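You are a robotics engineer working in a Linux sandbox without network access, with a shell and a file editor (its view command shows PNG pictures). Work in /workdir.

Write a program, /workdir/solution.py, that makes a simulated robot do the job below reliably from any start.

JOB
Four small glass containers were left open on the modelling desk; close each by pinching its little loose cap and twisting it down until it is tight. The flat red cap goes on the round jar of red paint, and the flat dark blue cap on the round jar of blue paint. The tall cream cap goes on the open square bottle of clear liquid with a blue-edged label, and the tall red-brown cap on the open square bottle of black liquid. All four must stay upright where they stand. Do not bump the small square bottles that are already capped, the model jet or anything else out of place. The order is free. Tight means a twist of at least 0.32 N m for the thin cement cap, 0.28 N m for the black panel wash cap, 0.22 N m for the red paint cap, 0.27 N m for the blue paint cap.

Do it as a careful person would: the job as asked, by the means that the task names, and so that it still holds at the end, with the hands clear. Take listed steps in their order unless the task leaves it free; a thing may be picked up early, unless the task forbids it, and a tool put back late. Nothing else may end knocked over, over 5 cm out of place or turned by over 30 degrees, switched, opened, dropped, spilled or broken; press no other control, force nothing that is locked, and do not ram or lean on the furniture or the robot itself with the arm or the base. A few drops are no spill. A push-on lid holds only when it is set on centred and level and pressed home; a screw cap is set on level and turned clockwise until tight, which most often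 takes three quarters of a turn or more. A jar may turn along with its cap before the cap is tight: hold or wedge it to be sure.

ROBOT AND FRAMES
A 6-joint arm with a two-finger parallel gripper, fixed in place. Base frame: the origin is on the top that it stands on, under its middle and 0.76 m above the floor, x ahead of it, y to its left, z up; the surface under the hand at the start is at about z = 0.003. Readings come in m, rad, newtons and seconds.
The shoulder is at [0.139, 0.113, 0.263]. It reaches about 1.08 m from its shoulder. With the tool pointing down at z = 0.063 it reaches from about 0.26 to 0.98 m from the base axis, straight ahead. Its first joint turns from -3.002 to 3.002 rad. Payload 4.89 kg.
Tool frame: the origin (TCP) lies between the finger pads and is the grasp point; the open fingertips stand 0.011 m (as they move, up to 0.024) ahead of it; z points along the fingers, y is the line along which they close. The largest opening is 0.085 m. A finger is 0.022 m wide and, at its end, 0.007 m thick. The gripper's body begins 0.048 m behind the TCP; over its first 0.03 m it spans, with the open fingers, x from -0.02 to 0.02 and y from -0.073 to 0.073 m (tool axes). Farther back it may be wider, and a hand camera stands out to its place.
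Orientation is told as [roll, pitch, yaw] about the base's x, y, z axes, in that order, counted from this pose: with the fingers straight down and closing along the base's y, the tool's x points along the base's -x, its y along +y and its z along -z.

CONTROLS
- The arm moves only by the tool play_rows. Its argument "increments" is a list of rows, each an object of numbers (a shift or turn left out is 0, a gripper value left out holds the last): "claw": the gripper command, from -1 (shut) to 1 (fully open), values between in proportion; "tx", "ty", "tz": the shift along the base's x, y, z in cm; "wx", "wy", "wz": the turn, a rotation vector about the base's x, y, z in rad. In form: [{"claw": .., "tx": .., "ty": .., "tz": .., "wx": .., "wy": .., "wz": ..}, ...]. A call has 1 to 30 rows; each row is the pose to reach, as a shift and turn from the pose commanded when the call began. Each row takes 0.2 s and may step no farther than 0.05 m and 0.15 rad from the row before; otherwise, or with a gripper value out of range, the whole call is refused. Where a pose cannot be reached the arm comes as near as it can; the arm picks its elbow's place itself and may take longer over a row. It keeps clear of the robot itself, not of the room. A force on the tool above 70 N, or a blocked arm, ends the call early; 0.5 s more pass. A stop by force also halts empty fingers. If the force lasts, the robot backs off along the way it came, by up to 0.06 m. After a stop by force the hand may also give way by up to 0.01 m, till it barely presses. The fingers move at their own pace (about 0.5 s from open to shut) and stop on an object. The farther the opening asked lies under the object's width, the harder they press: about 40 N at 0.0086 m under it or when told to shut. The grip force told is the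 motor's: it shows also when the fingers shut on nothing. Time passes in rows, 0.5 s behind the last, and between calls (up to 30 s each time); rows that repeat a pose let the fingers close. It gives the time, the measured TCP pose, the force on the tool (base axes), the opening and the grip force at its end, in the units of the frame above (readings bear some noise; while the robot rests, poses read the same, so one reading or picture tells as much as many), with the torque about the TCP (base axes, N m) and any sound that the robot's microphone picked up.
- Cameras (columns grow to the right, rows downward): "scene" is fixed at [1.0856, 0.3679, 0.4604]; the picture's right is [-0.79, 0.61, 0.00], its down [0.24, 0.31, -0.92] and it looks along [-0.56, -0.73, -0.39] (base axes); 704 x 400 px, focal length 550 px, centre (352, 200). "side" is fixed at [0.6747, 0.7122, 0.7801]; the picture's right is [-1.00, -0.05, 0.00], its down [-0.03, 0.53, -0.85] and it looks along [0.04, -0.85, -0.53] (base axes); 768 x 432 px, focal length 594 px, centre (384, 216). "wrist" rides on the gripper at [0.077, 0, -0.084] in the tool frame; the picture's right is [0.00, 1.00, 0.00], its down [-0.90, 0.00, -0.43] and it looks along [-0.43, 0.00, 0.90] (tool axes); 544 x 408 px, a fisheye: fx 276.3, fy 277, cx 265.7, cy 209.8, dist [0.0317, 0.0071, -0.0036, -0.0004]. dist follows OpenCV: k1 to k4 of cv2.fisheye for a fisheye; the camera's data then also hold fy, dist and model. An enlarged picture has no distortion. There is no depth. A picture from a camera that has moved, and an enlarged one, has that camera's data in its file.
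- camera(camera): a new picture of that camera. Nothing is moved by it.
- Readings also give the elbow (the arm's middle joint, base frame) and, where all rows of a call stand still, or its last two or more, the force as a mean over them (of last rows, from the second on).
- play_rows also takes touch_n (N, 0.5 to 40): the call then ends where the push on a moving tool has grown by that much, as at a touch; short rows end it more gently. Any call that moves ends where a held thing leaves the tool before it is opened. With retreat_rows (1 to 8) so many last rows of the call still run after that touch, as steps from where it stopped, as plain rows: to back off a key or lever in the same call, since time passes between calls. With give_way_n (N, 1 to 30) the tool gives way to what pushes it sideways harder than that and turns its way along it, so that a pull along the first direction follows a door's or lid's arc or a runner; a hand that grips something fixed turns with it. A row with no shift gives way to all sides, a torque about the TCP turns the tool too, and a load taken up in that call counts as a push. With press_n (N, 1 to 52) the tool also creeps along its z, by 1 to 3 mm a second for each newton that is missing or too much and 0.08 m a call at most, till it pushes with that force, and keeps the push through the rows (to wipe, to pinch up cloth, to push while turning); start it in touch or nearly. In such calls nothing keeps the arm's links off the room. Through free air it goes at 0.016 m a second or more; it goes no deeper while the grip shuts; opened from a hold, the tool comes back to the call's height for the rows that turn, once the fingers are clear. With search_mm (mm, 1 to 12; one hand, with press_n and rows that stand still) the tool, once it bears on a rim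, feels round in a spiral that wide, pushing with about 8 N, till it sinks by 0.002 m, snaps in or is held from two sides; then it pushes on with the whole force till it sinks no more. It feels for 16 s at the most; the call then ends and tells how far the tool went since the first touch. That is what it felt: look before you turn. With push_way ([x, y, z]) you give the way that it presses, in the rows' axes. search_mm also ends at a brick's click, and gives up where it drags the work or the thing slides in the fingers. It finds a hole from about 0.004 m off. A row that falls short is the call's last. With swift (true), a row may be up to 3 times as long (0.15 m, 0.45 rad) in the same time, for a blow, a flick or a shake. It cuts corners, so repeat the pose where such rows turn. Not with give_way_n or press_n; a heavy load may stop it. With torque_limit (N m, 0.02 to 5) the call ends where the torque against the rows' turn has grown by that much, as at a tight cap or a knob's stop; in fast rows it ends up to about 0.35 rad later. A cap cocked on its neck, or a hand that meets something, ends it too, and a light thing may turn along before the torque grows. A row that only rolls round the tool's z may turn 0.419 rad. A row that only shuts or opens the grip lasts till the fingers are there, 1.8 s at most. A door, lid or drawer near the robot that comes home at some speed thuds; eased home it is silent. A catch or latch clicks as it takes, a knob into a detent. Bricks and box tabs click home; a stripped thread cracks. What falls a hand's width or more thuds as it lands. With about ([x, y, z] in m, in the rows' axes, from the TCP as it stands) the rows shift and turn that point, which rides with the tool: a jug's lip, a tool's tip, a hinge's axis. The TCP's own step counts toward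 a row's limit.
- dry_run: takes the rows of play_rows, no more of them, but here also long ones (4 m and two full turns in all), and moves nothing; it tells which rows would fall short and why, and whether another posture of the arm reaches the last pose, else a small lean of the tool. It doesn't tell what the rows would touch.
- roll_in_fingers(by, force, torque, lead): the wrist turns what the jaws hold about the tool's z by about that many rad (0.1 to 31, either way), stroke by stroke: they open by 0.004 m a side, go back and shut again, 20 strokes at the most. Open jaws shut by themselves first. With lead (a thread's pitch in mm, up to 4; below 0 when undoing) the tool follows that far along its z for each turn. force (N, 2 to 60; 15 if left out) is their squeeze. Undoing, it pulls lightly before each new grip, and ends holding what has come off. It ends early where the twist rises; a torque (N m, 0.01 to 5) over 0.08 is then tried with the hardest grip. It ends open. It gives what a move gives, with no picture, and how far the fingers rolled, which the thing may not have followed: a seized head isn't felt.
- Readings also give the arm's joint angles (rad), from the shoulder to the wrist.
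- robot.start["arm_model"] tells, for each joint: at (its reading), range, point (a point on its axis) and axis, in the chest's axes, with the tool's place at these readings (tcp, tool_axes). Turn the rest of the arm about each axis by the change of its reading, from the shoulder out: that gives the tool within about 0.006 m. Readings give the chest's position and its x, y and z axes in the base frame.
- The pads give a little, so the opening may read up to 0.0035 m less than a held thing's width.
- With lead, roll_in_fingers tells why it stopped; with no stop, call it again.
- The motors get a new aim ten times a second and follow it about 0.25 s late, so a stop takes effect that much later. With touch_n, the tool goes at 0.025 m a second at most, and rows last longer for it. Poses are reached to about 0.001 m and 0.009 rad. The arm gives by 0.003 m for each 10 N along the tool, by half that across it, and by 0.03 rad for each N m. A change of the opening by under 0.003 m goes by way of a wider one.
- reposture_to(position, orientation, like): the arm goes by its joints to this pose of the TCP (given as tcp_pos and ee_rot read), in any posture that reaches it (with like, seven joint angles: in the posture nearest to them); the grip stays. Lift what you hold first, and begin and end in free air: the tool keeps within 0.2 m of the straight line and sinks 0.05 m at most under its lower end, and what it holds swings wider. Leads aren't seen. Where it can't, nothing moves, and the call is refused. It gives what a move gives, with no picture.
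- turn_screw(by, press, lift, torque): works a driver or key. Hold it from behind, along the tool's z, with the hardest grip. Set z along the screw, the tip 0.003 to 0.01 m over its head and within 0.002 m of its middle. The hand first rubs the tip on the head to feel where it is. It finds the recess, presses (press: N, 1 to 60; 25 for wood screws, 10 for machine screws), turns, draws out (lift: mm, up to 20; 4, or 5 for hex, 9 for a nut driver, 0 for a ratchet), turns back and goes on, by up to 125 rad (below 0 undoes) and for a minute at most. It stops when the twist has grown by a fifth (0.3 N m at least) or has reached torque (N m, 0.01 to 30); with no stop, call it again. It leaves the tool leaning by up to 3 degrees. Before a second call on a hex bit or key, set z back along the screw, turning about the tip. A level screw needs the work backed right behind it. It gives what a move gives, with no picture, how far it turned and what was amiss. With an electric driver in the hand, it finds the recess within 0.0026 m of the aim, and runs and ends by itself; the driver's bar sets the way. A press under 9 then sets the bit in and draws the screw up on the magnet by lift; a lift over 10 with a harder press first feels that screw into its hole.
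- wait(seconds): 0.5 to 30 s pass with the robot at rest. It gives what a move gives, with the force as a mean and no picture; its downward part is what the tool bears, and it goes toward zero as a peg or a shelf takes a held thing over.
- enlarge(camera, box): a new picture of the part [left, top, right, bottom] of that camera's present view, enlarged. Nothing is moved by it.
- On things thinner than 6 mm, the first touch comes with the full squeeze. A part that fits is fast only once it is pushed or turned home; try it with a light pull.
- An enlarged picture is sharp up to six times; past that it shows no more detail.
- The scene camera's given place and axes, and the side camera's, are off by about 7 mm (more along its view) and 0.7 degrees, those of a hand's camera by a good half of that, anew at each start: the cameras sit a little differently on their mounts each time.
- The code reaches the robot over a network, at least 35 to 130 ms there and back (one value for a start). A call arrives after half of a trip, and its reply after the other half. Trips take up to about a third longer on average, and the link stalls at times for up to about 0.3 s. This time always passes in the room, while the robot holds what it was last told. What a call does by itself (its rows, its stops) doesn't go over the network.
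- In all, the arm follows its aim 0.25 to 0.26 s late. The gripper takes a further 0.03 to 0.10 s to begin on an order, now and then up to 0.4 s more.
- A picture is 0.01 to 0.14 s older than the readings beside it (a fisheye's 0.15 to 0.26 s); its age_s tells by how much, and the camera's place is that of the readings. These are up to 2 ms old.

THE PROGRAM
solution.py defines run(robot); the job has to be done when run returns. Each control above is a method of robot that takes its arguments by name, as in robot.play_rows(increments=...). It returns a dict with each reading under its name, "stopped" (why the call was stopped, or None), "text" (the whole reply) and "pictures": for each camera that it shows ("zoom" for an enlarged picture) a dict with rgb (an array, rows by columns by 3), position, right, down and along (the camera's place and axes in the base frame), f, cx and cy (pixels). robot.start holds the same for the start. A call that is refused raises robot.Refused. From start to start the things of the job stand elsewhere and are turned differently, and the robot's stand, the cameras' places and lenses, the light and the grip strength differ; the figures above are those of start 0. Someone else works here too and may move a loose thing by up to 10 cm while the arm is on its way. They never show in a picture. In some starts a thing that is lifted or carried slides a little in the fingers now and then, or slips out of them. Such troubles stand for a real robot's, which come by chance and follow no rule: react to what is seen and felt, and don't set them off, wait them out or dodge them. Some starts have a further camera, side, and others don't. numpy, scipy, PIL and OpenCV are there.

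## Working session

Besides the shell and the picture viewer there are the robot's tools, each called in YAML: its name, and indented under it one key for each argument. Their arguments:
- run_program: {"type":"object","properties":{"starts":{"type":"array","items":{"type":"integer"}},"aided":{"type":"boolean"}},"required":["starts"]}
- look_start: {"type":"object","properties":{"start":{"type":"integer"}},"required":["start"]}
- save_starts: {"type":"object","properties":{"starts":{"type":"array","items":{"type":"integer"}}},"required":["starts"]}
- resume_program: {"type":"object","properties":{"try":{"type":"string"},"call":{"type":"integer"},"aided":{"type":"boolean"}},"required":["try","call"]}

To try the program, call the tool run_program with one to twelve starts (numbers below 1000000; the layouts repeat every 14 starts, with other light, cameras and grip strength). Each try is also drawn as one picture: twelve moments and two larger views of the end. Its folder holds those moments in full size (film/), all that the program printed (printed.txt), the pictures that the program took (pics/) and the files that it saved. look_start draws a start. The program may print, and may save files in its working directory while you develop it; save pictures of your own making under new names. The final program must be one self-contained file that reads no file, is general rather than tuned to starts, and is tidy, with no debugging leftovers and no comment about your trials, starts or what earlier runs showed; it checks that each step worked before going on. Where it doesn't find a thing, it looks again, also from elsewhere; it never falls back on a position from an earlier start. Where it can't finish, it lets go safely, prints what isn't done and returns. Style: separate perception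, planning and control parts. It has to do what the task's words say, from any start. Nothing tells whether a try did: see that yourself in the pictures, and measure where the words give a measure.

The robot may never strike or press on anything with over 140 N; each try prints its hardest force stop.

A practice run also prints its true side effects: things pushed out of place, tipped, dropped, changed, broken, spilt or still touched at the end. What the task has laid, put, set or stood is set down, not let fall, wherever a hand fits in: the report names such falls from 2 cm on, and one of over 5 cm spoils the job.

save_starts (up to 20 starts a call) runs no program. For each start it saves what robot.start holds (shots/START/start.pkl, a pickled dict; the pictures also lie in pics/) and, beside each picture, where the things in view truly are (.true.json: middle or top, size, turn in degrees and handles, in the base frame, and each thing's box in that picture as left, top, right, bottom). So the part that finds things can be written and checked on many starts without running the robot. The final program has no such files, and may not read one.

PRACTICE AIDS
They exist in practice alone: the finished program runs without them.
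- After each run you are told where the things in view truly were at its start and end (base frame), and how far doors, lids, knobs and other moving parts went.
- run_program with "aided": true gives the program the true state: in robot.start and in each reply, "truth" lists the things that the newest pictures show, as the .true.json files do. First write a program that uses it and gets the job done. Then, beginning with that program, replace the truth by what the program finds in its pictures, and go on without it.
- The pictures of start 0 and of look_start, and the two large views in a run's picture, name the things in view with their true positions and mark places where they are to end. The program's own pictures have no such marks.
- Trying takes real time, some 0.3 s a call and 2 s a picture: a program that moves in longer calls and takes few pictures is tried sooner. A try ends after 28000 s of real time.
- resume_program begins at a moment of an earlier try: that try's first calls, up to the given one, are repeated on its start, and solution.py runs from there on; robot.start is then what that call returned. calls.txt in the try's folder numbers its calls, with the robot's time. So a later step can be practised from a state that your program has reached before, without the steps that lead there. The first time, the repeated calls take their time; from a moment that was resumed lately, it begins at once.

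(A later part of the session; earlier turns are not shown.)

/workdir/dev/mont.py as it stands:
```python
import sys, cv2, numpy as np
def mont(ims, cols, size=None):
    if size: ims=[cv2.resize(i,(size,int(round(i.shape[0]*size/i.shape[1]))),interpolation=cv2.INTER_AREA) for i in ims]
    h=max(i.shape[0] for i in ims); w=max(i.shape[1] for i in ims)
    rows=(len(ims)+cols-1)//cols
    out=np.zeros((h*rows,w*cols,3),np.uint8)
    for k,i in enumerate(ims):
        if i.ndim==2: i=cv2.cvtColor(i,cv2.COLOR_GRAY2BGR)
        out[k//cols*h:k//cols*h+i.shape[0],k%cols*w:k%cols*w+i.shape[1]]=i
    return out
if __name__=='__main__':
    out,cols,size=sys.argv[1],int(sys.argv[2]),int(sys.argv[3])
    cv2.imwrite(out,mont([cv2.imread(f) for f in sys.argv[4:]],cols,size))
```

```bash
cd /workdir; cat parts/p6_planning.py parts/p7_arm.py
```

```text
# ======================================================================================
# Planning: clearance, routes and the poses to look and to work from
# ======================================================================================

WIDE_BERTH = 0.035
WRIST_BALLS = 15
GAZE = unit([-0.18, 0.0, 1.0])
POSTURE_SCALE = np.array([1, 1, 1, 0.26, 0.26, 0.08])


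class Obstacles:
    """What the arm keeps clear of: the lamp, the wall, and the clutter as points or as all under a ceiling."""

    def __init__(self, linkage, lamp, wall, clutter=None, ceiling=0.0):
        self.linkage = linkage
        self.lamp = cKDTree(placed(lamp_surface(), lamp)[0])
        self.wall = wall
        self.clutter = None if clutter is None else cKDTree(clutter[:, :3])
        self.ceiling = ceiling

    def _to_clutter(self, centres):
        if self.clutter is None:
            return centres[..., 2] - self.ceiling
        return np.minimum(self.clutter.query(centres, distance_upper_bound=0.09)[0], centres[..., 2])

    def _rooms(self, position, axes, last):
        """The room from the lamp, the wall, the arm itself and, for the balls from wrist to last, the clutter."""
        centres, radii, own_room = self.linkage.balls(position, axes)
        low = slice(-len(HAND_BALLS) - WRIST_BALLS, last)
        lamp = np.minimum(self.lamp.query(centres, distance_upper_bound=0.13)[0], 0.13) - radii
        wall = centres @ self.wall[:3] + self.wall[3] - radii
        clutter = self._to_clutter(centres[..., low, :]) - radii[low]
        return np.stack([lamp.min(-1), wall.min(-1), own_room, clutter.min(-1)], -1)

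    def of_arm(self, position, axes):
        """The room that the arm has, leaving aside how near the hand is to the clutter."""
        return self._rooms(position, axes, -len(HAND_BALLS)).min(-1)

    def rooms(self, postures):
        return self._rooms(*self.linkage.pose(postures), None)

    def of_posture(self, postures):
        return self.rooms(postures).min(-1)


def along_route(corners, count):
    """So many postures on each leg between the corners, and the length of each step."""
    legs = np.diff(corners, axis=-2)
    postures = corners[..., :-1, None, :] + np.linspace(0, 1, count + 1)[1:, None] * legs[..., None, :]
    lengths = np.linalg.norm(legs * POSTURE_SCALE, axis=-1) / count
    return postures.reshape(corners.shape[:-2] + (-1, 6)), np.repeat(lengths, count, axis=-1)


def plan_route(obstacles, start, goal):
    """Corners of a short route that gives everything a wide berth, or None if there is no free one."""
    route = np.array([start, goal])
    ends = obstacles.rooms(route)

    def keeps(corners, least, most, gain):
        """Whether the room stays that of the ends, within these bounds, and grows from a tight end at this rate."""
        postures, lengths = along_route(corners, 60)
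        gone = np.cumsum(lengths)[:, None]
        grown = np.minimum(ends[0] + gain * gone, ends[1] + gain * (gone[-1] - gone))
        return (obstacles.rooms(postures) > np.minimum(ends.min(0).clip(least, most), grown) - 0.003).all()

    def costs(routes):
        postures, lengths = along_route(routes, 14)
        lack = np.maximum(WIDE_BERTH - obstacles.rooms(postures), 0) / WIDE_BERTH
        return (lengths * (1 + (40 * lack ** 2 + 200 * lack ** 6).sum(-1))).sum(-1)

    if keeps(route, WIDE_BERTH / 2, WIDE_BERTH, 0.3):
        return route
    chance = np.random.default_rng(0)
    spread = np.array([0.12, 0.12, 0.06, 0.15, 0.15, 0.6]) * [[0], [0.6], [1], [0.6], [0]]
    routes = start + np.array([0, 0.1, 0.5, 0.9, 1])[None, :, None] * (goal - start)
    for effort in range(3):
        for scale in np.geomspace(1.0, 0.08, 10 + 6 * effort):
            parents = routes[chance.integers(len(routes), size=70 * (effort + 1))]
            changed = chance.random(parents.shape) < max(scale, 0.4)
            routes = np.concatenate([routes, parents + scale * spread * changed * chance.normal(size=parents.shape)])
            routes[:, 1:-1, 5] = routes[:, 1:-1, 5].clip(-obstacles.linkage.roll_limit, obstacles.linkage.roll_limit)
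            routes = routes[np.argsort(costs(routes))[:6]]
        if keeps(routes[0], WIDE_BERTH / 2, WIDE_BERTH / 2, 0.15):
            break
    return routes[0] if keeps(routes[0], -1.0, 0.007, 0.0) else None


def plan_view(obstacles, lens, target, distance, yaw, pitch, berth):
    """The free posture that shows the target to the hand's camera most nearly as asked, or None."""
    swings, leans = np.radians(np.arange(-180, 180, 15)), np.arange(-0.48, 0.5, 0.12)
    changes = np.array(list(itertools.product(swings, leans, leans, (0, 0.03, 0.06, 0.1))))
    changes = changes[np.argsort(abs(changes) @ [1, 3, 3.1, 15], kind="stable")]
    for batch in np.array_split(changes, 40):
        axes = tool_axes(yaw + batch[:, 0], pitch + batch[:, 1], batch[:, 2])
        ahead = lens + (distance + batch[:, 3:]) * GAZE
        postures = obstacles.linkage.posture(target - (axes @ ahead[..., None])[..., 0], axes)
        free = (abs(postures[:, 5]) < obstacles.linkage.roll_limit) & (obstacles.of_posture(postures) >= berth)
        if free.any():
            return postures[free][0]
    return None


YAW_STEP = np.radians(5)
YAWS = np.arange(72) * YAW_STEP
PITCHES = np.radians(np.arange(-28, 29, 4))
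BANKS = np.radians(np.arange(-12, 13, 2))
SWEEPS = np.radians([25, 40, 60, 90, 130])
AMPLE_ROOM, LEAST_ROOM = 0.012, 0.0015
FINGER_GAP, PRESS_SWEEP = 0.008, np.radians(20)


@dataclass(frozen=True)
class Grip:
    """The hand's lean and opening, the point of the tool that is to lie on the work, and how awkward that is."""
    pitch: float
    bank: float
    opening: float
    hold: np.ndarray
    cost: float


@dataclass(frozen=True)
class Stance:
    """A grip, the yaw it starts from, how far it may turn clockwise from there, and how cramped all that is."""
    grip: Grip
    yaw: float
    sweep: float
    cost: float

    def pose(self, place, turned=0.0):
        axes = tool_axes(self.yaw - turned, self.grip.pitch, self.grip.bank)
        return place - axes @ self.grip.hold, axes


def pinches(cap):
    """The grips with the pads on the cap's side and their corners above its foot; they hold the middle of that foot."""
    for pitch, depth, aside in itertools.product(PITCHES, (0.015, 0.009), (0.0, 0.003)):
        up = tool_axes(0.0, pitch)[2]
        tips = max(cap.height - depth, 0.003 + 0.011 * abs(up[0]))
        contact = cap.height - tips - aside * abs(up[0])
        if contact > 0.006:
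            hold = tip_ahead(2 * cap.radius) * UP - tips * up + [aside * np.sign(pitch), 0, 0]
            yield Grip(pitch, 0.0, 2 * cap.radius + FINGER_GAP, hold, 0.6 * abs(pitch) + 0.001 / contact + 20 * aside)


def fingertip_grips():
    """The shut hand, upright or banked round the edge where its tips meet; these hold the middle of that edge."""
    return [Grip(0.0, bank, 0.0, tip_ahead(0.0) * UP, 1.5 * abs(bank)) for bank in BANKS]


def within_reach(points, place, ground):
    """Those of the points above the ground that a hand could come near while it works at this place."""
    away = np.linalg.norm(points[:, :2] - place[:2], axis=1)
    lowest = np.maximum(place[2] - 0.012 + 0.3 * np.maximum(away - 0.045, 0), ground + 0.007)
    points = points[(away < 0.17) & (points[:, 2] > lowest)]
    points = points[np.argsort(points[:, 3], kind="stable")]
    return points[np.unique(np.floor(points[:, :3] / 0.002), axis=0, return_index=True)[1]]


def cheapest(stances):
    return min(filter(None, stances), key=lambda stance: stance.cost, default=None)


def best_stance(obstacles, points, place, grip, sweeps=(0.0,), rises=(0.0,)):
    """The roomiest stance for a grip that may turn by one of the sweeps and rise by each of the rises, or None."""
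    axes = tool_axes(YAWS, grip.pitch, grip.bank)
    positions, boxes = place - axes @ grip.hold, hand_boxes(grip.opening)
    rooms = np.minimum(obstacles.of_arm(positions, axes) - 0.004, AMPLE_ROOM)
    rooms[abs(obstacles.linkage.posture(positions, axes)[:, 5]) > obstacles.linkage.roll_limit] = 0
    for k, rise in itertools.product(np.flatnonzero(rooms > LEAST_ROOM), rises):
        rooms[k] = min(rooms[k], hand_clearance(points, positions[k] + rise * UP, axes[k], boxes))
    stances = []
    for sweep in sweeps:
        swept = np.min([np.roll(rooms, k) for k in range(round(sweep / YAW_STEP) + 1)], axis=0)
        k = np.argmax(swept + 0.05 * ndimage.gaussian_filter1d(swept, 3, mode="wrap"))
        if swept[k] > LEAST_ROOM:
            stances.append(Stance(grip, YAWS[k], sweep, grip.cost + 0.004 / swept[k] + (0.25 / sweep if sweep else 0)))
    return cheapest(stances)


def turning_stances(obstacles, points, job, foot, grips):
    """For each grip, the best stance to screw a cap onto the container whose foot is here, or None."""
    near = within_reach(points, job.seat(foot), foot[2])
    return [best_stance(obstacles, near, job.seat(foot), grip, SWEEPS, (0.0, 0.016)) for grip in grips]


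def plan_pick(obstacles, points, cap_foot, turnings):
    """The stance to pick a cap up in such that its grip also suits one of the turning stances, or None."""
    near = within_reach(points, cap_foot, cap_foot[2])
    picks = [(best_stance(obstacles, near, cap_foot, turning.grip), turning) for turning in turnings if turning]
    return cheapest(replace(pick, cost=pick.cost + turning.cost - pick.grip.cost) for pick, turning in picks if pick)


def plan_press(obstacles, points, top):
    """The stance in which the fingertips bear on the top of a cap and turn it, or None."""
    near = within_reach(points, top, -np.inf)
    return cheapest(best_stance(obstacles, near, top, grip, (PRESS_SWEEP,)) for grip in fingertip_grips())


# ======================================================================================
# Control: the arm, the fingers and the hand's camera
# ======================================================================================

JOINT_GIVE = np.array([0.27, 0.27, 0.27, 0.53, 0.53, 0.53]) * 1e-3  # rad per N m, at each joint
TOOL_GIVE = np.array([0.16e-3, 0.16e-3, 0.32e-3])  # m per N, along the tool's axes
TOOL_TILT = 0.028  # rad per N m
THREAD_LEAD = 0.0042 / (2 * np.pi)  # m per rad


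class Setback(Exception):
    """A step did not work out."""


class Arm:
    """Drives the robot in absolute poses and keeps its latest readings."""

    def __init__(self, robot):
        self.robot = robot
        self.linkage = Linkage(robot.start)
        self.opening = FULL_OPENING
        self._read(robot.start)

    def call(self, control, **arguments):
        try:
            return getattr(self.robot, control)(**arguments)
        except self.robot.Refused as refusal:
            raise Setback(f"{control} was refused ({refusal})") from refusal

    def _read(self, reply):
        self.position = np.array(reply["tcp_pos"], float)
        self.axes = Rotation.from_euler("xyz", reply["ee_rot"]).as_matrix() @ FINGERS_DOWN
        self.force = np.array(reply["force"], float)
        self.width = reply["width"]
        return reply.get("stopped")

    def _play(self, steps, rest=1, **options):
        """Plays rows of (shift, turn), the last one repeated, and tells why they stopped, if they did."""
        claw = float(np.clip(2 * self.opening / FULL_OPENING - 1, -1, 1))
        rows = [dict(zip(("tx", "ty", "tz", "wx", "wy", "wz"), map(float, np.r_[100 * step[:3], step[3:]])), claw=claw)
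                for step in list(steps) + [steps[-1]] * rest]
        return self._read(self.call("play_rows", increments=rows, **options))

    def _ramp(self, step, count, **options):
        return self._play(np.linspace(0, 1, count + 1)[1:, None] * step, **options)

    def _error(self, position, axes):
        return np.r_[position - self.position, turn_between(self.axes, axes)]

    def _follow(self, positions, axes, pace, **options):
        """Goes through closely spaced poses, by no more than pace in a row, and tells why it stopped, if it did."""
        while len(positions):
            steps = np.c_[positions - self.position, Rotation.from_matrix(axes @ self.axes.T).as_rotvec()]
            rows = [np.zeros(6)]
            for done, step in enumerate(steps, 1):
                following = steps[done] - rows[-1] if done < len(steps) else np.full(6, np.inf)
                if np.linalg.norm(following[:3]) > pace or np.linalg.norm(following[3:]) > 0.14:
                    rows.append(step)
                    if len(rows) > 26 or np.linalg.norm(step[3:]) > 2.6:
                        break
            stopped = self._play(rows[1:], **options)
            if stopped:
                return stopped
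            if np.linalg.norm(self.position - positions[done - 1]) > 0.02:
                raise Setback("the arm fell short of where it was to go")
            positions, axes = positions[done:], axes[done:]
        return None

    def _line(self, position, axes):
        steps = np.linspace(0, 1, 151)[1:, None] * self._error(position, axes)
        return self.position + steps[:, :3], turn(steps[:, 3:]) @ self.axes

    def follow(self, positions, axes, pace=0.04):
        """Goes through poses that ought to be free."""
        stopped = self._follow(positions, axes, pace)
        if stopped:
            raise Setback(f"a move was cut short ({stopped})")

    def move(self, position, axes, pace=0.02):
        self.follow(*self._line(position, axes), pace)

    def lift_off(self, height):
        """Rises from whatever the fingertips bear on; parting from it may end a call early."""
        goal = self.position + height * UP, self.axes
        if self._follow(*self._line(*goal), 0.003):
            self.move(*goal)

    def feel_toward(self, position, axes, pace):
        """Goes straight toward a pose, and tells whether it touched something on the way."""
        return bool(self._follow(*self._line(position, axes), pace, touch_n=4))

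    def posture(self):
        return self.linkage.posture(self.position, self.axes)

    def yaw(self):
        return np.arctan2(-self.axes[1, 0], -self.axes[0, 0])

    def travel(self, route):
        self.follow(*self.linkage.pose(along_route(route, 300)[0]))

    def settle(self, position, axes):
        """Takes out what is left of the error in the pose."""
        for _ in range(4):
            error = self._error(position, axes)
            if np.linalg.norm(error[:2]) < 0.0004 and abs(error[2]) < 0.0008 and np.linalg.norm(error[3:]) < 0.007:
                break
            self.move(self.position + 0.8 * error[:3], turn(0.8 * error[3:]) @ self.axes)

    def set_opening(self, opening):
        self.opening = opening
        self._play([np.zeros(6)])

    def _flex(self, position, axes, pivot):
        """How far the tool shifts and turns for each newton that pushes it up at the pivot."""
        load = np.r_[UP, np.cross(pivot - position, UP)]
        jacobian = self.linkage.jacobian(position, axes)
        return jacobian @ (JOINT_GIVE * (load @ jacobian)) + np.r_[axes @ (TOOL_GIVE * axes[2]), TOOL_TILT * load[3:]]

    def press(self, force, pivot):
        """Bears straight down on the pivot, leaning against the arm's flex so that nothing is dragged."""
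        for _ in range(6):
            missing = force - self.force[2]
            if abs(missing) < 2 and np.linalg.norm(self.force[:2]) < 2.5:
                return
            step = -self._flex(self.position, self.axes, pivot) * missing * (0.9 if missing > 8 else 0.6)
            step[:2] += 0.18e-3 * self.force[:2]
            stopped = self._ramp(step, int(abs(missing) / 7) + 1, rest=3)
            if stopped:
                raise Setback(f"a press was cut short ({stopped})")
        if self.force[2] < 0.4 * force:
            raise Setback("what the hand bears on gives way")

    def relieve(self, pivot):
        """Takes the load off the pivot."""
        for _ in range(3):
            if self.force[2] < 3:
                break
            self._ramp(self._flex(self.position, self.axes, pivot) * self.force[2], int(self.force[2] / 12) + 1, rest=2)

    def feel_for_hole(self):
        """Feels round on a rim till what the hand holds sinks in."""
        self._play([np.zeros(6)], rest=4, press_n=10, search_mm=4, push_way=[0.0, 0.0, -1.0])

    def twist(self, pivot, angle, pace, torque):
        """Screws clockwise round the upright through the pivot, under load; tells whether the torque stopped it."""
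        load, steps = self.force[2], []
        bent = load * self._flex(self.position, self.axes, pivot)
        for turned in np.linspace(0, angle, int(np.ceil(abs(angle) / pace)) + 1)[1:]:
            spin = turn(-turned * UP)
            position = pivot + spin @ (self.position - pivot) - THREAD_LEAD * turned * UP
            bend = load * self._flex(position, spin @ self.axes, pivot)
            steps.append(np.r_[position - self.position - bend[:3] + bent[:3],
                               turn_between(turn(-bent[3:]), turn(-bend[3:]) @ spin)])
        stopped = self._play(steps, rest=2, torque_limit=torque)
        if stopped and "torque" not in stopped:
            raise Setback(f"a twist was cut short ({stopped})")
        return bool(stopped)


class Eye:
    """Takes pictures with the hand's camera, corrected for the way it is mounted."""

    def __init__(self, arm):
        self.arm = arm
        self.correction = np.zeros(6)
        self.in_tool = View(arm.robot.start["pictures"]["wrist"])
        self.in_tool.position = arm.axes.T @ (self.in_tool.position - arm.position)
        self.in_tool.axes = arm.axes.T @ self.in_tool.axes

    def view_of(self, picture):
        arm = self.arm
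        return View(picture, (arm.position, arm.axes, np.clip(arm.width, 0, FULL_OPENING))).remount(self.correction)

    def wide(self):
        return self.view_of(self.arm.call("camera", camera="wrist")["pictures"]["wrist"])

    def close(self, target, half):
        """An enlarged view of what lies within half of the target."""
        local = self.arm.axes.T @ (target - self.arm.position)
        reach = self.in_tool.focal * half / np.linalg.norm(local - self.in_tool.position)
        box = np.clip(self.in_tool.project(local) + [-reach, reach], 0, self.in_tool.size).ravel()
        reply = self.arm.call("enlarge", camera="wrist", box=[int(side) for side in box])
        return self.view_of(reply["pictures"]["zoom"])

    def all_round(self, pictures=None):
        """Views from every camera; in those of the fixed ones the arm is left out."""
        arm = self.arm
        cameras = arm.robot.start["pictures"]
        pictures = pictures or {name: arm.call("camera", camera=name)["pictures"][name] for name in cameras}
        centres, radii, _ = arm.linkage.balls(arm.position, arm.axes)
        fingers = [(0, side * (arm.width / 2 + 0.012), z) for side in (-1, 1) for z in (0, -0.03, -0.06)]
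        centres, radii = np.vstack([centres, arm.position + fingers @ arm.axes.T]), np.r_[radii, [0.022] * len(fingers)]
        return [self.view_of(picture) if name == "wrist" else View(picture).hide(centres, radii)
                for name, picture in pictures.items()]
```

```bash
cd /workdir; sed -n 1,300p parts/p8_task.py
```

```text
# ======================================================================================
# The task: looking round, and closing one container after the other
# ======================================================================================

TALLEST_CLUTTER = 0.19
DESK_RASTER = (-0.06, 0.07, 0.20, 0.33), np.arange(-0.15, 0.31, 0.075)
WIDE_RASTER = (0.38, 0.26, 0.14, 0.02, -0.10), np.arange(-0.25, 0.36, 0.12)
HOVER = 0.07
SEATING_PRESS, PINCH_PRESS, FINGERTIP_PRESS = 10.0, 23.0, 63.0
FIRST_TWIST = np.radians(40)
SLOW_TWIST, BRISK_TWIST = 0.06, 0.13  # rad per row
SEAT_TORQUE, SEAT_TOLERANCE = 0.08, 0.003  # N m, m
WIDE_MARGIN, LEAST_MARGIN = 0.08, 0.015  # N m over the twist that counts as tight
DESK_FRICTION = 0.29
ATTEMPTS = 6


class Scout:
    """Moves the hand's camera about, and keeps what is known of the desk."""

    def __init__(self, arm):
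        self.arm, self.eye = arm, Eye(arm)
        self.places = {}
        self.mat = self.lamp = self.wall = self.obstacles = None
        self.views = self.cloud = self.white = None
        self.first_views = self.eye.all_round(arm.robot.start["pictures"])

    def points(self, *left_out):
        """The clutter and the things of the job, but for these."""
        hulls = [hull_of(kind, foot) for kind, foot in self.places.items() if kind not in left_out]
        return np.vstack([self.cloud] + hulls)

    def has_found(self, job):
        return {job.cap, job.container} <= self.places.keys()

    def _gap(self, job):
        return (self.places[job.cap] - job.seat(self.places[job.container]))[2] if self.has_found(job) else -np.inf

    def is_covered(self, job):
        """Whether the cap is up on its container, be it only on the rim."""
        return self._gap(job) > -0.005

    def is_capped(self, job):
        """Whether the cap is over its container's neck."""
        return -0.005 < self._gap(job) < job.overlap - 0.002

    def note(self, kind, foot):
        """Keeps where a thing stands, or with None that it stands nowhere; a capped container goes with its cap."""
        self.places.pop(kind, None)
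        if foot is not None:
            self.places[kind] = foot
        for job in JOBS:
            if kind is job.cap and self.is_covered(job):
                under = at_height(foot, self.places[job.container][2])
                if self.is_capped(job) or np.linalg.norm(under - self.places[job.container]) > 0.008:
                    self.places[job.container] = under
        self._map()

    def _vacate(self, kind, foot):
        """Takes a thing of the job out of the clutter."""
        self.cloud = self.cloud[~belongs_to(self.cloud, kind, foot)]

    def _map(self):
        points = self.points()
        self.obstacles = Obstacles(self.arm.linkage, self.lamp, self.wall, points[points[:, 2] > self.mat[2] + 0.008])

    def _map_roughly(self, ceiling):
        self.wall = wall_behind(self.lamp)[0]
        self.obstacles = Obstacles(self.arm.linkage, self.lamp, self.wall, ceiling=ceiling)

    def reach(self, posture):
        """Goes to a posture, if it is one and there is a free way; tells whether it did."""
        route = None if posture is None else plan_route(self.obstacles, self.arm.posture(), posture)
        if route is not None:
            self.arm.travel(route)
        return route is not None

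    def face(self, target, distance, yaw, pitch, berth):
        return self.reach(plan_view(self.obstacles, self.eye.in_tool.position, target, distance, yaw, pitch, berth))

    def _sight_lamp(self):
        """Finds the mat and, roughly, the lamp; while they can't be made out, the hand rises out of the way."""
        for _ in range(5):
            mat = find_mat(self.first_views, 0.0)
            self.lamp = mat and find_lamp(self.first_views, *mat)
            if self.lamp is not None:
                return mat
            self.arm.feel_toward(self.arm.position + 0.04 * UP, self.arm.axes, 0.005)
            self.first_views = self.eye.all_round()
        raise Setback("the mat and the lamp can't be made out")

    def _view_lamp(self):
        """Looks at the lamp from two sides, again if it is not where it seemed, and returns the hand's views of it."""
        self.mat, mat_yaw = self._sight_lamp()
        self.arm.set_opening(0.02)
        views, lamp_views = self.first_views, []
        for swing in (-0.3, 0.5, -0.3, 0.5):
            toward, seemed = unit(at_height(self.lamp, 0.0) - self.mat), self.lamp
            self._map_roughly(min(TALLEST_CLUTTER, self.arm.position[2] - 0.05))
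            if len(lamp_views) < 2 and self.face(self.mat + 0.32 * toward + 0.24 * UP, 0.42,
                                                 np.arctan2(toward[1], toward[0]) + swing, -0.9, 0.05):
                latest = self.eye.all_round()
                better = find_lamp(views + latest, self.mat, mat_yaw)
                views, self.lamp = latest, seemed if better is None else better
                if np.linalg.norm((self.lamp - seemed)[:2]) < 0.2:
                    lamp_views += [view for view in latest if view.dist is not None]
        return lamp_views

    def _raster(self, across, along):
        """Views from above, of spots counted from the mat's middle toward the wall, and along it from the lamp."""
        yaw, views = self.lamp[2], []
        away = heading(yaw) * np.sign(heading(yaw) @ (self.mat - at_height(self.lamp, 0.0)))
        for row, depth in enumerate(across):
            for step in along[::1 - 2 * (row % 2)]:
                target = self.mat + step * away - depth * heading(yaw + np.pi / 2)
                if self.face(target, 0.37, yaw + np.pi * (row % 2 - 0.5), (0.27, 0.09)[len(views) % 2], 0.03):
                    views.append(self.eye.wide())
        if len(views) < 8:
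            raise Setback("the desk can't be looked over")
        return views

    def survey(self):
        """Looks the desk over: gauges the camera's mount, and maps the lamp, the wall and the clutter."""
        lamp_views = self._view_lamp()
        self._map_roughly(TALLEST_CLUTTER)
        self.views = self._raster(*DESK_RASTER)
        self.eye.correction = find_mount(self.views)
        for view in self.views + lamp_views:
            view.remount(self.eye.correction)
        if lamp_views:
            self.lamp = refine_lamp(lamp_views, self.lamp)
        self._map_clutter()

    def survey_again(self):
        self.views = self._raster(*DESK_RASTER)
        self._map_clutter()

    def _map_clutter(self):
        """Works out the clutter, the wall, the desk's level and the light from the latest views of the desk."""
        self.cloud = tidied(edge_cloud(self.views, 220, 0.22, 0.002, 2))
        for kind, foot in self.places.items():
            self._vacate(kind, foot)
        self.wall = find_wall(self.cloud, wall_behind(self.lamp)[0])
        self.mat = at_height(self.mat, np.median(self.cloud[abs(self.cloud[:, 2]) < 0.015, 2]))
        self.white = white_of(self.views)
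        self._map()

    def _round(self, target, distance, take):
        """What take gives with the camera on three sides of the target."""
        way = 1 if self.arm.posture()[5] > 0 else -1
        yaws = np.arctan2(target[1], target[0]) - 0.25 + np.array([-2.1, 0.0, 2.1]) * way
        return [take() for yaw in yaws if self.face(target, distance, yaw, 0.0, 0.02)]

    def _was_empty(self, kind, foot):
        """Whether the survey saw nothing here, so that it is not a like thing among the clutter."""
        return (belongs_to(self.cloud, kind, foot) & (self.cloud[:, 2] > foot[2] + kind.height / 2)).sum() < 20

    def _spots(self, kind):
        """Spots worth a close look: where the thing was or belongs, then round there, then all over the desk."""
        middle = self.mat - 0.1 * self.wall[:3]
        spots = [self.places[kind]] if kind in self.places else likely_spots(self.views, self.white, kind, middle, 0.42)
        yield from spots
        yield from [job.seat(self.places[job.container]) + 0.005 * UP for job in JOBS
                    if kind is job.cap and job.container in self.places and not self.is_covered(job)]
        if spots:
            last, below = spots[0], at_height(spots[0], self.mat[2])
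            views = self._round(below, 0.3, self.eye.wide)
            if last[2] > below[2] + 0.02:
                raised = likely_spots(views, self.white, kind, last, 0.15)
                yield from (spot for spot in raised if self._was_empty(kind, spot))
            yield from likely_spots(views, self.white, kind, below, 0.18)
        self.views = self._raster(*WIDE_RASTER)
        yield from likely_spots(self.views, self.white, kind, middle, 0.5)

    def locate(self, kind):
        """Finds a thing, makes sure of it from close by, and returns where its foot is."""
        missed = []
        for spot in self._spots(kind):
            target = spot + kind.rings[0][0] * UP
            views = self._round(target, 0.2, lambda: self.eye.close(target, 0.07))
            foot = identify(views, self.white, kind, spot, self.mat[2]) if len(views) > 1 else None
            if foot is not None:
                for vacated in [foot] + [old for old in missed[:1] if np.linalg.norm(old - foot) < 0.12]:
                    self._vacate(kind, vacated)
                self.note(kind, foot)
                return foot
            missed.append(spot)
        self.note(kind, None)
        raise Setback(f"the {kind.name} can't be found")

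    def glance(self, kind, within):
        """Where one close look from here shows a thing, if that is so near to its known place, or None."""
        foot = self.places[kind]
        seen, match = fit_on_level([self.eye.close(foot + kind.rings[0][0] * UP, 0.045)], kind, foot)
        return seen if match > 0.22 and np.linalg.norm(seen - foot) < within else None

    def confirm(self, kind, within):
        """Where a thing is, by a glance or else by a search."""
        seen = self.glance(kind, within)
        return self.locate(kind) if seen is None else seen

    def insist_on(self, kind):
        """Finds a thing anew, which is a setback if it is no longer where it was."""
        before = self.places[kind]
        if np.linalg.norm(self.locate(kind) - before) > 0.002:
            raise Setback(f"the {kind.name} has been moved")

    def check_round(self, job):
        """Looks whether the things of the other jobs that stood near this one's container have been moved."""
        here = self.places[job.container]
        for other in JOBS:
            for kind in (other.cap,) if self.is_covered(other) else (other.cap, other.container):
                foot = self.places.get(kind)
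                if other is not job and foot is not None and np.linalg.norm(foot - here) < 0.19:
                    with suppress(Setback):
                        if self.face(foot + kind.rings[0][0] * UP, 0.22, self.arm.yaw(), 0.0, 0.02):
                            self.confirm(kind, 0.004)


class Hand:
    """Brings the hand down on things from above, and back up again."""

    def __init__(self, scout):
        self.arm, self.scout = scout.arm, scout
        self.low = False

    def _go_to(self, position, axes):
        there = np.linalg.norm(self.arm.position - position) <= 0.002
        if not there and not self.scout.reach(self.arm.linkage.posture(position, axes)):
            raise Setback("there is no free way")
        self.arm.settle(position, axes)

    def hover(self, stance, place, kind=None):
        """Goes to stand off from a place, and makes sure that the thing there has not been moved."""
        if stance is None:
            raise Setback("there is no room for the hand")
        position, axes = stance.pose(place)
        position = position - HOVER * axes[:, 2]
        self._go_to(position, axes)
        if kind and self.scout.glance(kind, 0.002) is None:
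            self.scout.insist_on(kind)
            self._go_to(position, axes)

    def descend(self, stance, place):
        self.low = True
        if self.arm.feel_toward(*stance.pose(place), 0.005):
            raise Setback("the hand met something on its way down")
        self.arm.settle(*stance.pose(place))

    def touch_down(self, stance, place):
        """Sinks till the held point rests on something, no lower than the place, and returns where it is then."""
        if not self.arm.feel_toward(*stance.pose(place), 0.0015):
            raise Setback("there was nothing to bear on")
        return self.held_point(stance.grip)

    def held_point(self, grip):
        return self.arm.position + self.arm.axes @ grip.hold

    def slide_over(self, grip, place):
        """Brings what is pinched back over its place, if it has been dragged aside."""
        aside = at_height(place - self.held_point(grip), 0.0)
        if np.linalg.norm(aside) > 0.0015:
            self.arm.move(self.arm.position + aside, self.arm.axes)

    def turned(self, stance):
        """How far the hand has turned clockwise from the start of its stance."""
        return -turn_between(stance.pose(self.arm.position)[1], self.arm.axes)[2]

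    def pinching(self, cap):
        return abs(self.arm.width - 2 * cap.radius) < 0.003

    def pinch(self, cap, foot, grip):
        """Shuts the fingers on the cap whose foot is here, and returns the grip as it has turned out."""
        arm = self.arm
        arm.set_opening(0.0)
        if not self.pinching(cap):
            self.open_round(cap)
            raise Setback(f"the fingers did not close on the {cap.name}")
        return replace(grip, hold=arm.axes.T @ (foot - arm.position) * [1, 0, 1])

    def open_round(self, cap):
        self.arm.set_opening(2 * cap.radius + FINGER_GAP)

    def rise(self, straight_up=0.002):
        """Leaves the work: first straight up, and then back the way that the fingers point."""
        if self.low:
            self.arm.relieve(self.arm.position)
            self.arm.lift_off(straight_up)
            self.arm.move(self.arm.position - HOVER * self.arm.axes[:, 2], self.arm.axes)
            self.low = False


class Capper:
    """Does one job: picks the cap up, sets it on its container, screws it down and tightens it."""

    def __init__(self, hand, job):
        self.hand, self.arm, self.scout = hand, hand.arm, hand.scout
        self.job, self.cap, self.container, self.places = job, job.cap, job.container, hand.scout.places
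```

```bash
cd /workdir; sed -n 300,580p parts/p8_task.py
```

```text
        self.job, self.cap, self.container, self.places = job, job.cap, job.container, hand.scout.places
        self.carried = None
        self.home = None

    def _turnings(self, grips):
        others = self.scout.points(self.cap, self.container)
        return turning_stances(self.scout.obstacles, others, self.job, self.places[self.container], grips)

    def pick_stance(self):
        if not self.scout.has_found(self.job):
            return None
        turnings = self._turnings(pinches(self.cap))
        return plan_pick(self.scout.obstacles, self.scout.points(self.cap), self.places[self.cap], turnings)

    def _pick(self):
        """Pinches the cap where it lies and lifts it."""
        hand, foot, stance = self.hand, self.places[self.cap], self.pick_stance()
        hand.open_round(self.cap)
        hand.hover(stance, foot, self.cap)
        hand.descend(stance, foot)
        self.carried = hand.pinch(self.cap, foot, stance.grip)
        self.home = foot
        self.scout.note(self.cap, None)
        hand.rise()

    def _engages(self, stance):
        """Gives the pinched cap a first twist; one that stalls is turned back, since it may not be over the neck."""
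        hand, arm, grip = self.hand, self.arm, stance.grip
        arm.press(PINCH_PRESS, hand.held_point(grip))
        stalled = arm.twist(hand.held_point(grip), min(stance.sweep, FIRST_TWIST), SLOW_TWIST, 0.75 * SEAT_TORQUE)
        if stalled:
            arm.press(SEATING_PRESS, hand.held_point(grip))
            arm.twist(hand.held_point(grip), -max(hand.turned(stance), 0.02), SLOW_TWIST, 2 * SEAT_TORQUE)
        arm.relieve(hand.held_point(grip))
        return not stalled

    def _work_in(self, stance, touched):
        """Works the pinched cap, which has just touched the neck, over it and into the thread."""
        hand, arm, rim = self.hand, self.arm, self.places[self.container][2] + self.container.height
        arm.press(SEATING_PRESS, touched)
        if hand.held_point(stance.grip)[2] > max(touched[2] - 0.0028, rim - 0.0022):
            arm.feel_for_hole()
        if not self._engages(stance):
            arm.feel_for_hole()
            self._engages(stance)

    def _start_thread(self, stance):
        """Lowers the carried cap on the neck and starts it there.

        The cap is then never lifted off, lest the container come along. A touch below the seat means that the cap has
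        slid up between the fingers, whose tips must not bear on the container.
        """
        hand, foot = self.hand, self.places[self.container]
        seat = self.job.seat(foot)
        touched = hand.touch_down(stance, seat - 0.014 * UP)
        self.carried = None
        self.scout.note(self.cap, at_height(touched, foot[2] + self.container.height))
        if touched[2] > seat[2]:
            self._work_in(stance, touched)
        hand.open_round(self.cap)
        hand.rise()
        self.scout.locate(self.cap)
        if not self.scout.is_capped(self.job):
            raise Setback(f"the {self.cap.name} does not sit on the neck")

    def _set_on(self):
        """Brings the carried cap over the neck, watching that the container is still there, and starts it."""
        hand = self.hand
        stance, = self._turnings([self.carried])
        rim = self.places[self.container] + self.container.height * UP
        hand.hover(stance, rim, self.container)
        if not hand.pinching(self.cap):
            raise Setback(f"the {self.cap.name} has slipped out")
        hand.descend(stance, rim + 0.018 * UP)
        if self.scout.glance(self.container, 0.004) is None:
            hand.rise()
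            self.scout.insist_on(self.container)
            hand.hover(stance, rim)
        hand.descend(stance, rim + 0.011 * UP)
        self._start_thread(stance)

    def _straddle(self):
        """Brings the open fingers down round the cap on its container, and returns the stance to turn it in."""
        hand, foot = self.hand, self.places[self.cap]
        self.scout.check_round(self.job)
        stance = cheapest(self._turnings(pinches(self.cap)))
        hand.open_round(self.cap)
        hand.hover(stance, foot, self.cap)
        hand.descend(stance, foot)
        return stance

    def _set_right(self):
        """Eases a cap that lies on the rim over to the middle, and starts it anew."""
        hand, stance, foot = self.hand, self._straddle(), self.places[self.cap]
        self.carried = hand.pinch(self.cap, foot, stance.grip)
        stance = replace(stance, grip=self.carried)
        self.arm.lift_off(0.003)
        self.arm.settle(*stance.pose(at_height(self.places[self.container], foot[2] + 0.003)))
        self._start_thread(stance)

    def _stroke(self, stance, sweep, pace, place):
        """Pinches the cap, twists it and lets go of it over its place; tells whether the twist stalled."""
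        hand, arm, foot = self.hand, self.arm, self.places[self.cap]
        grip = hand.pinch(self.cap, foot, stance.grip)
        arm.press(PINCH_PRESS, hand.held_point(grip))
        stalled = arm.twist(hand.held_point(grip), sweep, pace, SEAT_TORQUE)
        arm.relieve(hand.held_point(grip))
        hand.slide_over(grip, place)
        level = max(foot[2] - THREAD_LEAD * hand.turned(stance), place[2])
        self.scout.note(self.cap, at_height(hand.held_point(grip), level))
        hand.open_round(self.cap)
        return stalled

    def _screw_down(self):
        """Twists the cap on the neck, stroke by stroke, till it stalls twice running."""
        hand, arm, stance = self.hand, self.arm, self._straddle()
        seat = self.job.seat(self.places[self.container])
        stalls, turn_left = 0, (self.places[self.cap][2] - seat[2] + SEAT_TOLERANCE) / THREAD_LEAD
        while True:
            sweep, pace = (SWEEPS[0], SLOW_TWIST) if stalls else (stance.sweep, BRISK_TWIST)
            stalls = stalls + 1 if self._stroke(stance, sweep, pace, seat) else 0
            turned, foot = hand.turned(stance), self.places[self.cap]
            turn_left -= max(turned, 0.1)
            if stalls > 1 or turn_left < 0:
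                break
            arm.follow(*stance.pose(foot, np.linspace(turned, 0, 150)))
            arm.settle(*stance.pose(foot))
        hand.rise()
        self.scout.locate(self.cap)

    def _bear_and_twist(self, stance, torque):
        """Pins the container down through its cap and twists; tells whether the torque was felt, None if cut short."""
        hand, arm = self.hand, self.arm
        top = self.job.seat(self.places[self.container]) + self.cap.height * UP
        hand.hover(stance, top)
        hand.descend(stance, top + (self.job.overlap + 0.002) * UP)
        pivot = hand.touch_down(stance, top - 0.005 * UP)
        if pivot[2] > top[2] + SEAT_TOLERANCE:
            raise Setback(f"the {self.cap.name} is not screwed down")
        felt = None
        with suppress(Setback):
            arm.press(FINGERTIP_PRESS, pivot)
            felt = arm.twist(pivot, stance.sweep, BRISK_TWIST, torque)
        arm.relieve(pivot)
        hand.rise(0.005)
        self.scout.note(self.cap, self.scout.confirm(self.cap, 0.008))
        return felt

    def _tighten(self):
        """Twists till the torque is felt: once with a wide margin, or twice where the footing leaves little."""
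        scout, job, foot = self.scout, self.job, self.places[self.cap]
        stance = plan_press(scout.obstacles, scout.points(self.cap, self.container), foot + self.cap.height * UP)
        self.arm.set_opening(0.0)
        proofs, margin = 0, min(WIDE_MARGIN, DESK_FRICTION * FINGERTIP_PRESS * self.container.radius - job.torque)
        for _ in range(7):
            felt = self._bear_and_twist(stance, job.torque + margin)
            if felt:
                proofs += 2 if margin > 0.05 else 1
            if felt is not None:
                margin = LEAST_MARGIN
            if np.linalg.norm(self.places[self.cap] - foot) > 0.015:
                raise Setback(f"the {self.container.name} is not where it stood")
            if proofs > 1:
                return
        raise Setback(f"the {self.container.name} turns along with its cap")

    def _get_clear(self):
        """Leaves the work after a setback; a cap that is still carried stays in the hand."""
        hand = self.hand
        if self.carried and not hand.pinching(self.cap):
            self.carried = None
            self.scout.note(self.cap, at_height(self.arm.position, self.scout.mat[2]))
        if hand.low and not self.carried and hand.pinching(self.cap):
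            self.arm.relieve(self.arm.position)
            hand.open_round(self.cap)
        hand.rise(0.012 if self.carried else 0.002)

    def _lay_down(self, position, axes):
        """Sinks toward a pose till the carried cap rests on something, and lets go of it there."""
        hand, arm = self.hand, self.arm
        hand.low = True
        arm.feel_toward(position, axes, 0.003)
        hand.open_round(self.cap)
        self.scout.note(self.cap, hand.held_point(self.carried))
        self.carried = None
        hand.rise()

    def _put_back(self):
        """Sets a cap that is still carried down where it was taken from the desk."""
        if self.carried:
            near = within_reach(self.scout.points(), self.home, self.home[2])
            stance = best_stance(self.scout.obstacles, near, self.home, self.carried)
            self.hand.hover(stance, self.home)
            self._lay_down(*stance.pose(self.home - 0.008 * UP))

    def _let_go(self):
        """Frees the hand: a cap that can't be put back is set down where it is."""
        for _ in range(3):
            with suppress(Setback):
                self._get_clear()
                self._put_back()
                return
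        if self.carried:
            self._lay_down(at_height(self.arm.position, self.scout.mat[2]), self.arm.axes)

    def look(self):
        """Finds the cap, unless it is in the hand, and the container, unless the cap hides it."""
        if not self.carried:
            self.scout.locate(self.cap)
        if not self.scout.is_covered(self.job):
            self.scout.locate(self.container)

    def close(self):
        """Does the job, starting again after setbacks; returns None, or what stood in the way."""
        troubles = []
        for attempt in range(ATTEMPTS):
            try:
                self._get_clear()
                if attempt % 3 == 2:
                    self._put_back()
                if attempt or not self.scout.has_found(self.job):
                    self.look()
                if self.carried or not self.scout.is_covered(self.job):
                    if not self.carried:
                        self._pick()
                    self._set_on()
                elif not self.scout.is_capped(self.job):
                    self._set_right()
                self._screw_down()
                self._tighten()
                return None
            except Setback as setback:
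                troubles.append(str(setback))
                print(f"{self.container.name}: {setback}")
                if troubles.count(troubles[-1]) > 2:
                    break
        self._let_go()
        return troubles[-1]


def persist(step):
    """Takes a step, and after a setback twice more."""
    for _ in range(2):
        try:
            return step()
        except Setback as setback:
            print(f"Trying again: {setback}")
    return step()


def close_all(troubles):
    """Does the jobs that are still open, the most cramped first, and notes what stood in the way of each."""
    cappers = [capper for capper, trouble in troubles.items() if trouble]
    for capper in cappers:
        with suppress(Setback):
            capper.look()
    stances = {capper: capper.pick_stance() for capper in cappers}
    for capper in sorted(cappers, key=lambda capper: -stances[capper].cost if stances[capper] else 0):
        troubles[capper] = capper.close()


def run(robot):
    """Closes the four containers, with a second round for any that is left, and leaves the hand high over the desk."""
    scout = Scout(Arm(robot))
    hand = Hand(scout)
    troubles = {Capper(hand, job): "not reached" for job in JOBS}
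    try:
        persist(scout.survey)
        close_all(troubles)
        if any(troubles.values()):
            persist(scout.survey_again)
            close_all(troubles)
        scout.face(scout.mat, 0.37, scout.lamp[2], 0.0, 0.03)
    except Setback as setback:
        print(f"Giving up: {setback}")
    for capper, trouble in troubles.items():
        print(f"{capper.container.name}: " + (f"not done ({trouble})" if trouble else "closed and tight"))
```

```bash
cd /workdir; cat dev/survey.py dev/load.py; ls runs/048_start130; cat runs/048_start130/printed.txt | cut -c1-200 | head -30; ls runs/048_start130/pics | wc -l; sed -n 495,560p runs/048_start130/calls.txt | cut -c1-170
```

```text
import sys; sys.path.insert(0,'/workdir/dev')
from load import *
import re
_s=start_of(0); _v=View(_s['pictures']['wrist']); _R=axes_of(_s['ee_rot']); LENS=_R.T@(_v.position-_s['tcp_pos']); LENS_AXES=_R.T@_v.axes
def pic(f):
    d=json.load(open(f[:-4]+'.json')); d['rgb']=cv2.imread(f)[...,::-1]; return d
def view(f,mount,opening=0.02):
    d=pic(f); v=View(d); R=v.axes@LENS_AXES.T
    return View(d,(v.position-R@LENS,R,opening)).remount(mount)
def survey(run):
    T=open(run+'/trace.txt').read(); m=re.search(r'survey (\d+) .*wall \[([^\]]*)\] mount \[([^\]]*)\] level (\S+)',T)
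    mount=np.array(m[3].split(),float)/1000; wall=np.array(m[2].split(),float)/1000
    mat=np.array(re.search(r'mat \[([^\]]*)\] (\d)',T)[1].split(),float)/1000; mat[2]=float(m[4]); nl=int(re.search(r'mat \[([^\]]*)\] (\d)',T)[2])
    fs=sorted(glob.glob(run+'/pics/*_wrist.png')); z=sorted(glob.glob(run+'/pics/*_zoom.png'))[0]
    fs=[f for f in fs if os.path.basename(f)<os.path.basename(z)][-int(m[1]):]
    true={}
    for a in re.finditer(r'fit (.*) \d \[([^\]]*)\] match (\S+) err \[([^\]]*)\]',T):
        true.setdefault(a[1],(np.array(a[2].split(),float)-np.array(a[4].split(),float))/1000)
    return [view(f,mount) for f in fs],mat-0.1*wall[:3],true,mount
KINDS=[k for j in JOBS for k in (j.cap,j.container)]
import glob,pickle,sys,json,os
sys.path.insert(0,'/workdir/dev')
for _f in sorted(glob.glob('/workdir/parts/p*.py')): exec(compile(open(_f).read(),_f,'exec'))
from mont import mont
def start_of(i): return pickle.load(open(f'/workdir/shots/{i}/start.pkl','rb'))
def truth(i):
    T={}
    for f in glob.glob(f'/workdir/shots/{i}/pics/*.true.json'):
        for t in json.load(open(f))['things']: T[t['name']]=t
    return T
def desk(i,P):
    P=np.array(P,float)
    if i%14==4: return P+[0.05,0,0]
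    if i%14==13: return (P-[0.6,-0.43,0])@turn(UP*np.pi/4).T+[0.7283,0.1202,0]
    return P
def axes_of(e): return Rotation.from_euler('xyz',e).as_matrix()@FINGERS_DOWN
def true_lamp(i): return np.r_[desk(i,[0.395,-0.19,0])[:2],np.pi/4*(i%14==13)]
def true_wall(i,y=-0.586):
    n=heading(np.pi/2+np.pi/4*(i%14==13)); return np.r_[n,-n@desk(i,[0.5,y,0])]
_cache={}
def data(i):
    log,T=pickle.load(open(f'/workdir/data/{i}.pkl','rb'))
    V={}
    for e in log[1:]: V.setdefault(e[0],[]).append(View(e[1],(*e[2],e[3])))
    f=f'/workdir/data/mount{i}.npy'
    if os.path.exists(f):
        for vs in V.values():
            for v in vs: v.remount(np.load(f))
    return log[0][1],V,T
def grid_of(ims,cols,f,w=None):
    ims=[np.dstack([i]*3) if i.ndim==2 else i for i in ims]
    if w: ims=[cv2.resize(i,(w,int(w*ims[0].shape[0]/ims[0].shape[1])),interpolation=cv2.INTER_AREA) for i in ims]
    while len(ims)%cols: ims.append(ims[0]*0)
    cv2.imwrite(f,np.vstack([np.hstack(ims[i:i+cols]) for i in range(0,len(ims),cols)])[...,::-1])
def topmap(P,mid,half,cell,zmax=0.2,dot=1):
    n=int(2*half/cell); im=np.zeros((n,n,3),np.uint8)
    P=P[np.argsort(P[:,2])]; ij=((P[:,:2]-mid[:2]+half)/cell).astype(int); ok=((ij>=0)&(ij<n)).all(1)
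    col=cv2.applyColorMap((np.clip((P[:,2]+0.005)/zmax,0,1)*255).astype(np.uint8)[:,None],cv2.COLORMAP_TURBO)[:,0,::-1]
    for a in range(dot):
        for b in range(dot): im[(ij[ok,1]+a).clip(0,n-1),(ij[ok,0]+b).clip(0,n-1)]=col[ok]
    return np.ascontiguousarray(im[::-1])
def start_views(s,cams):
    L=Linkage(s); p=np.array(s['tcp_pos']); R=axes_of(s['ee_rot']); c,r,_=L.balls(p,R)
    fingers=p+np.array([(0,y,z) for y in(-.055,.055) for z in (0,-.03,-.06)])@R.T
    c=np.vstack([c,fingers]); r=np.r_[r,[.022]*6]
    return [View(s['pictures'][k],(p,R,0.085)) if k=='wrist' else View(s['pictures'][k]).hide(c,r) for k in cams]
wrap = lambda a: (a + np.pi) % (2 * np.pi) - np.pi
calls.txt
film
film.png
pics
printed.txt
solution.py
red paint jar: the red paint jar has been moved
red paint jar: there is no room for the hand
red paint jar: there is no room for the hand
red paint jar: there is no room for the hand
red paint jar: closed and tight
blue paint jar: closed and tight
black panel wash: closed and tight
thin cement: closed and tight
390
495 1068.8 s camera
496 1073.4 s play_rows
497 1073.6 s camera
498 1077.5 s play_rows
499 1077.6 s camera
500 1079.6 s play_rows
501 1079.8 s enlarge
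502 1084.2 s play_rows
503 1084.3 s enlarge
504 1088.6 s play_rows
505 1088.8 s enlarge
506 1092.5 s play_rows
507 1092.6 s enlarge
508 1097.0 s play_rows
509 1097.1 s enlarge
510 1101.4 s play_rows
511 1101.5 s enlarge
512 1105.5 s play_rows
513 1106.6 s play_rows
514 1106.7 s enlarge
515 1110.0 s play_rows
516 1111.0 s play_rows
517 1111.2 s enlarge
518 1112.6 s play_rows
519 1113.6 s play_rows
520 1114.7 s play_rows
521 1115.7 s play_rows
522 1116.8 s play_rows
523 1119.4 s play_rows
524 1121.1 s play_rows
525 1122.6 s play_rows
526 1131.3 s play_rows
527 1133.4 s play_rows
528 1134.8 s play_rows
529 1139.0 s play_rows
530 1140.5 s play_rows
531 1141.7 s play_rows
532 1142.8 s play_rows
533 1144.4 s play_rows
534 1146.1 s play_rows
535 1146.2 s enlarge
536 1150.3 s play_rows
537 1150.4 s enlarge
538 1154.8 s play_rows
539 1154.9 s enlarge
540 1157.9 s play_rows
541 1158.0 s enlarge
542 1160.2 s play_rows
543 1160.3 s enlarge
544 1161.9 s play_rows
545 1162.1 s enlarge
546 1166.0 s play_rows
547 1166.2 s enlarge
548 1170.6 s play_rows
549 1170.8 s enlarge
550 1174.7 s play_rows
551 1174.8 s enlarge
552 1180.3 s play_rows
553 1182.0 s play_rows
554 1183.2 s play_rows
555 1184.2 s play_rows
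556 1184.3 s enlarge
557 1188.4 s play_rows
558 1189.4 s play_rows
559 1190.5 s play_rows
560 1191.5 s play_rows
```

```bash
cd /workdir; ls runs/048_start130/pics | grep png | tr '\n' ' ' | cut -c1-3000; cat runs/048_start130/pics/560_zoom.json | head -c 900
```

```text
000_scene.png 000_side.png 000_wrist.png 005_scene.png 006_wrist.png 007_side.png 010_scene.png 011_wrist.png 012_side.png 015_wrist.png 017_wrist.png 019_wrist.png 022_wrist.png 024_wrist.png 026_wrist.png 029_wrist.png 033_wrist.png 035_wrist.png 038_wrist.png 040_wrist.png 042_wrist.png 045_wrist.png 047_wrist.png 051_wrist.png 053_wrist.png 056_wrist.png 058_wrist.png 060_wrist.png 062_wrist.png 065_wrist.png 069_wrist.png 071_wrist.png 074_wrist.png 076_wrist.png 078_wrist.png 080_wrist.png 083_wrist.png 086_zoom.png 088_zoom.png 091_zoom.png 094_zoom.png 096_zoom.png 098_zoom.png 1000_wrist.png 1002_zoom.png 1004_zoom.png 1006_zoom.png 1008_zoom.png 1010_zoom.png 1012_zoom.png 101_zoom.png 1020_zoom.png 103_zoom.png 1046_zoom.png 1048_zoom.png 1050_zoom.png 105_zoom.png 1071_zoom.png 108_zoom.png 110_zoom.png 112_zoom.png 115_zoom.png 117_zoom.png 119_zoom.png 122_zoom.png 124_zoom.png 126_zoom.png 129_zoom.png 131_zoom.png 133_zoom.png 136_zoom.png 138_zoom.png 140_zoom.png 145_zoom.png 159_zoom.png 162_zoom.png 191_zoom.png 193_zoom.png 195_zoom.png 198_zoom.png 200_zoom.png 202_zoom.png 204_zoom.png 212_zoom.png 273_zoom.png 275_zoom.png 277_zoom.png 298_zoom.png 314_zoom.png 328_zoom.png 334_zoom.png 343_zoom.png 347_zoom.png 365_zoom.png 367_zoom.png 369_zoom.png 371_zoom.png 373_zoom.png 375_zoom.png 379_zoom.png 481_zoom.png 483_zoom.png 485_zoom.png 499_zoom.png 512_zoom.png 519_zoom.png 532_zoom.png 534_zoom.png 536_zoom.png 538_zoom.png 540_wrist.png 543_wrist.png 545_wrist.png 547_zoom.png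 549_zoom.png 551_zoom.png 553_zoom.png 555_zoom.png 557_zoom.png 560_zoom.png 563_zoom.png 582_zoom.png 584_zoom.png 586_zoom.png 588_zoom.png 590_zoom.png 592_zoom.png 594_zoom.png 596_zoom.png 598_zoom.png 603_zoom.png 696_zoom.png 698_zoom.png 700_zoom.png 703_zoom.png 705_zoom.png 707_zoom.png 709_zoom.png 711_zoom.png 713_zoom.png 720_zoom.png 747_zoom.png 749_zoom.png 751_zoom.png 754_zoom.png 756_zoom.png 758_zoom.png 760_zoom.png 762_zoom.png 764_zoom.png 771_zoom.png 796_zoom.png 798_zoom.png 800_zoom.png 808_zoom.png 820_zoom.png 825_zoom.png 839_zoom.png 841_zoom.png 843_zoom.png 845_zoom.png 847_zoom.png 849_zoom.png 856_zoom.png 914_zoom.png 916_zoom.png 918_zoom.png 940_zoom.png 942_wrist.png 944_wrist.png 946_wrist.png 948_wrist.png 950_wrist.png 952_wrist.png 954_wrist.png 957_wrist.png 959_wrist.png 961_wrist.png 963_wrist.png 965_wrist.png 967_wrist.png 969_wrist.png 973_wrist.png 975_wrist.png 977_wrist.png 979_wrist.png 981_wrist.png 983_wrist.png 985_wrist.png 988_wrist.png 990_wrist.png 992_wrist.png 994_wrist.png 996_wrist.png 998_wrist.png 
{"position": [0.7701, -0.4706, 0.2162], "right": [-0.9847, -0.1741, -0.0011], "down": [-0.146, 0.8225, 0.5496], "along": [-0.0948, 0.5414, -0.8354], "f": 1224.3, "cx": 284.6, "cy": 369.4, "age_s": 0.236}
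```

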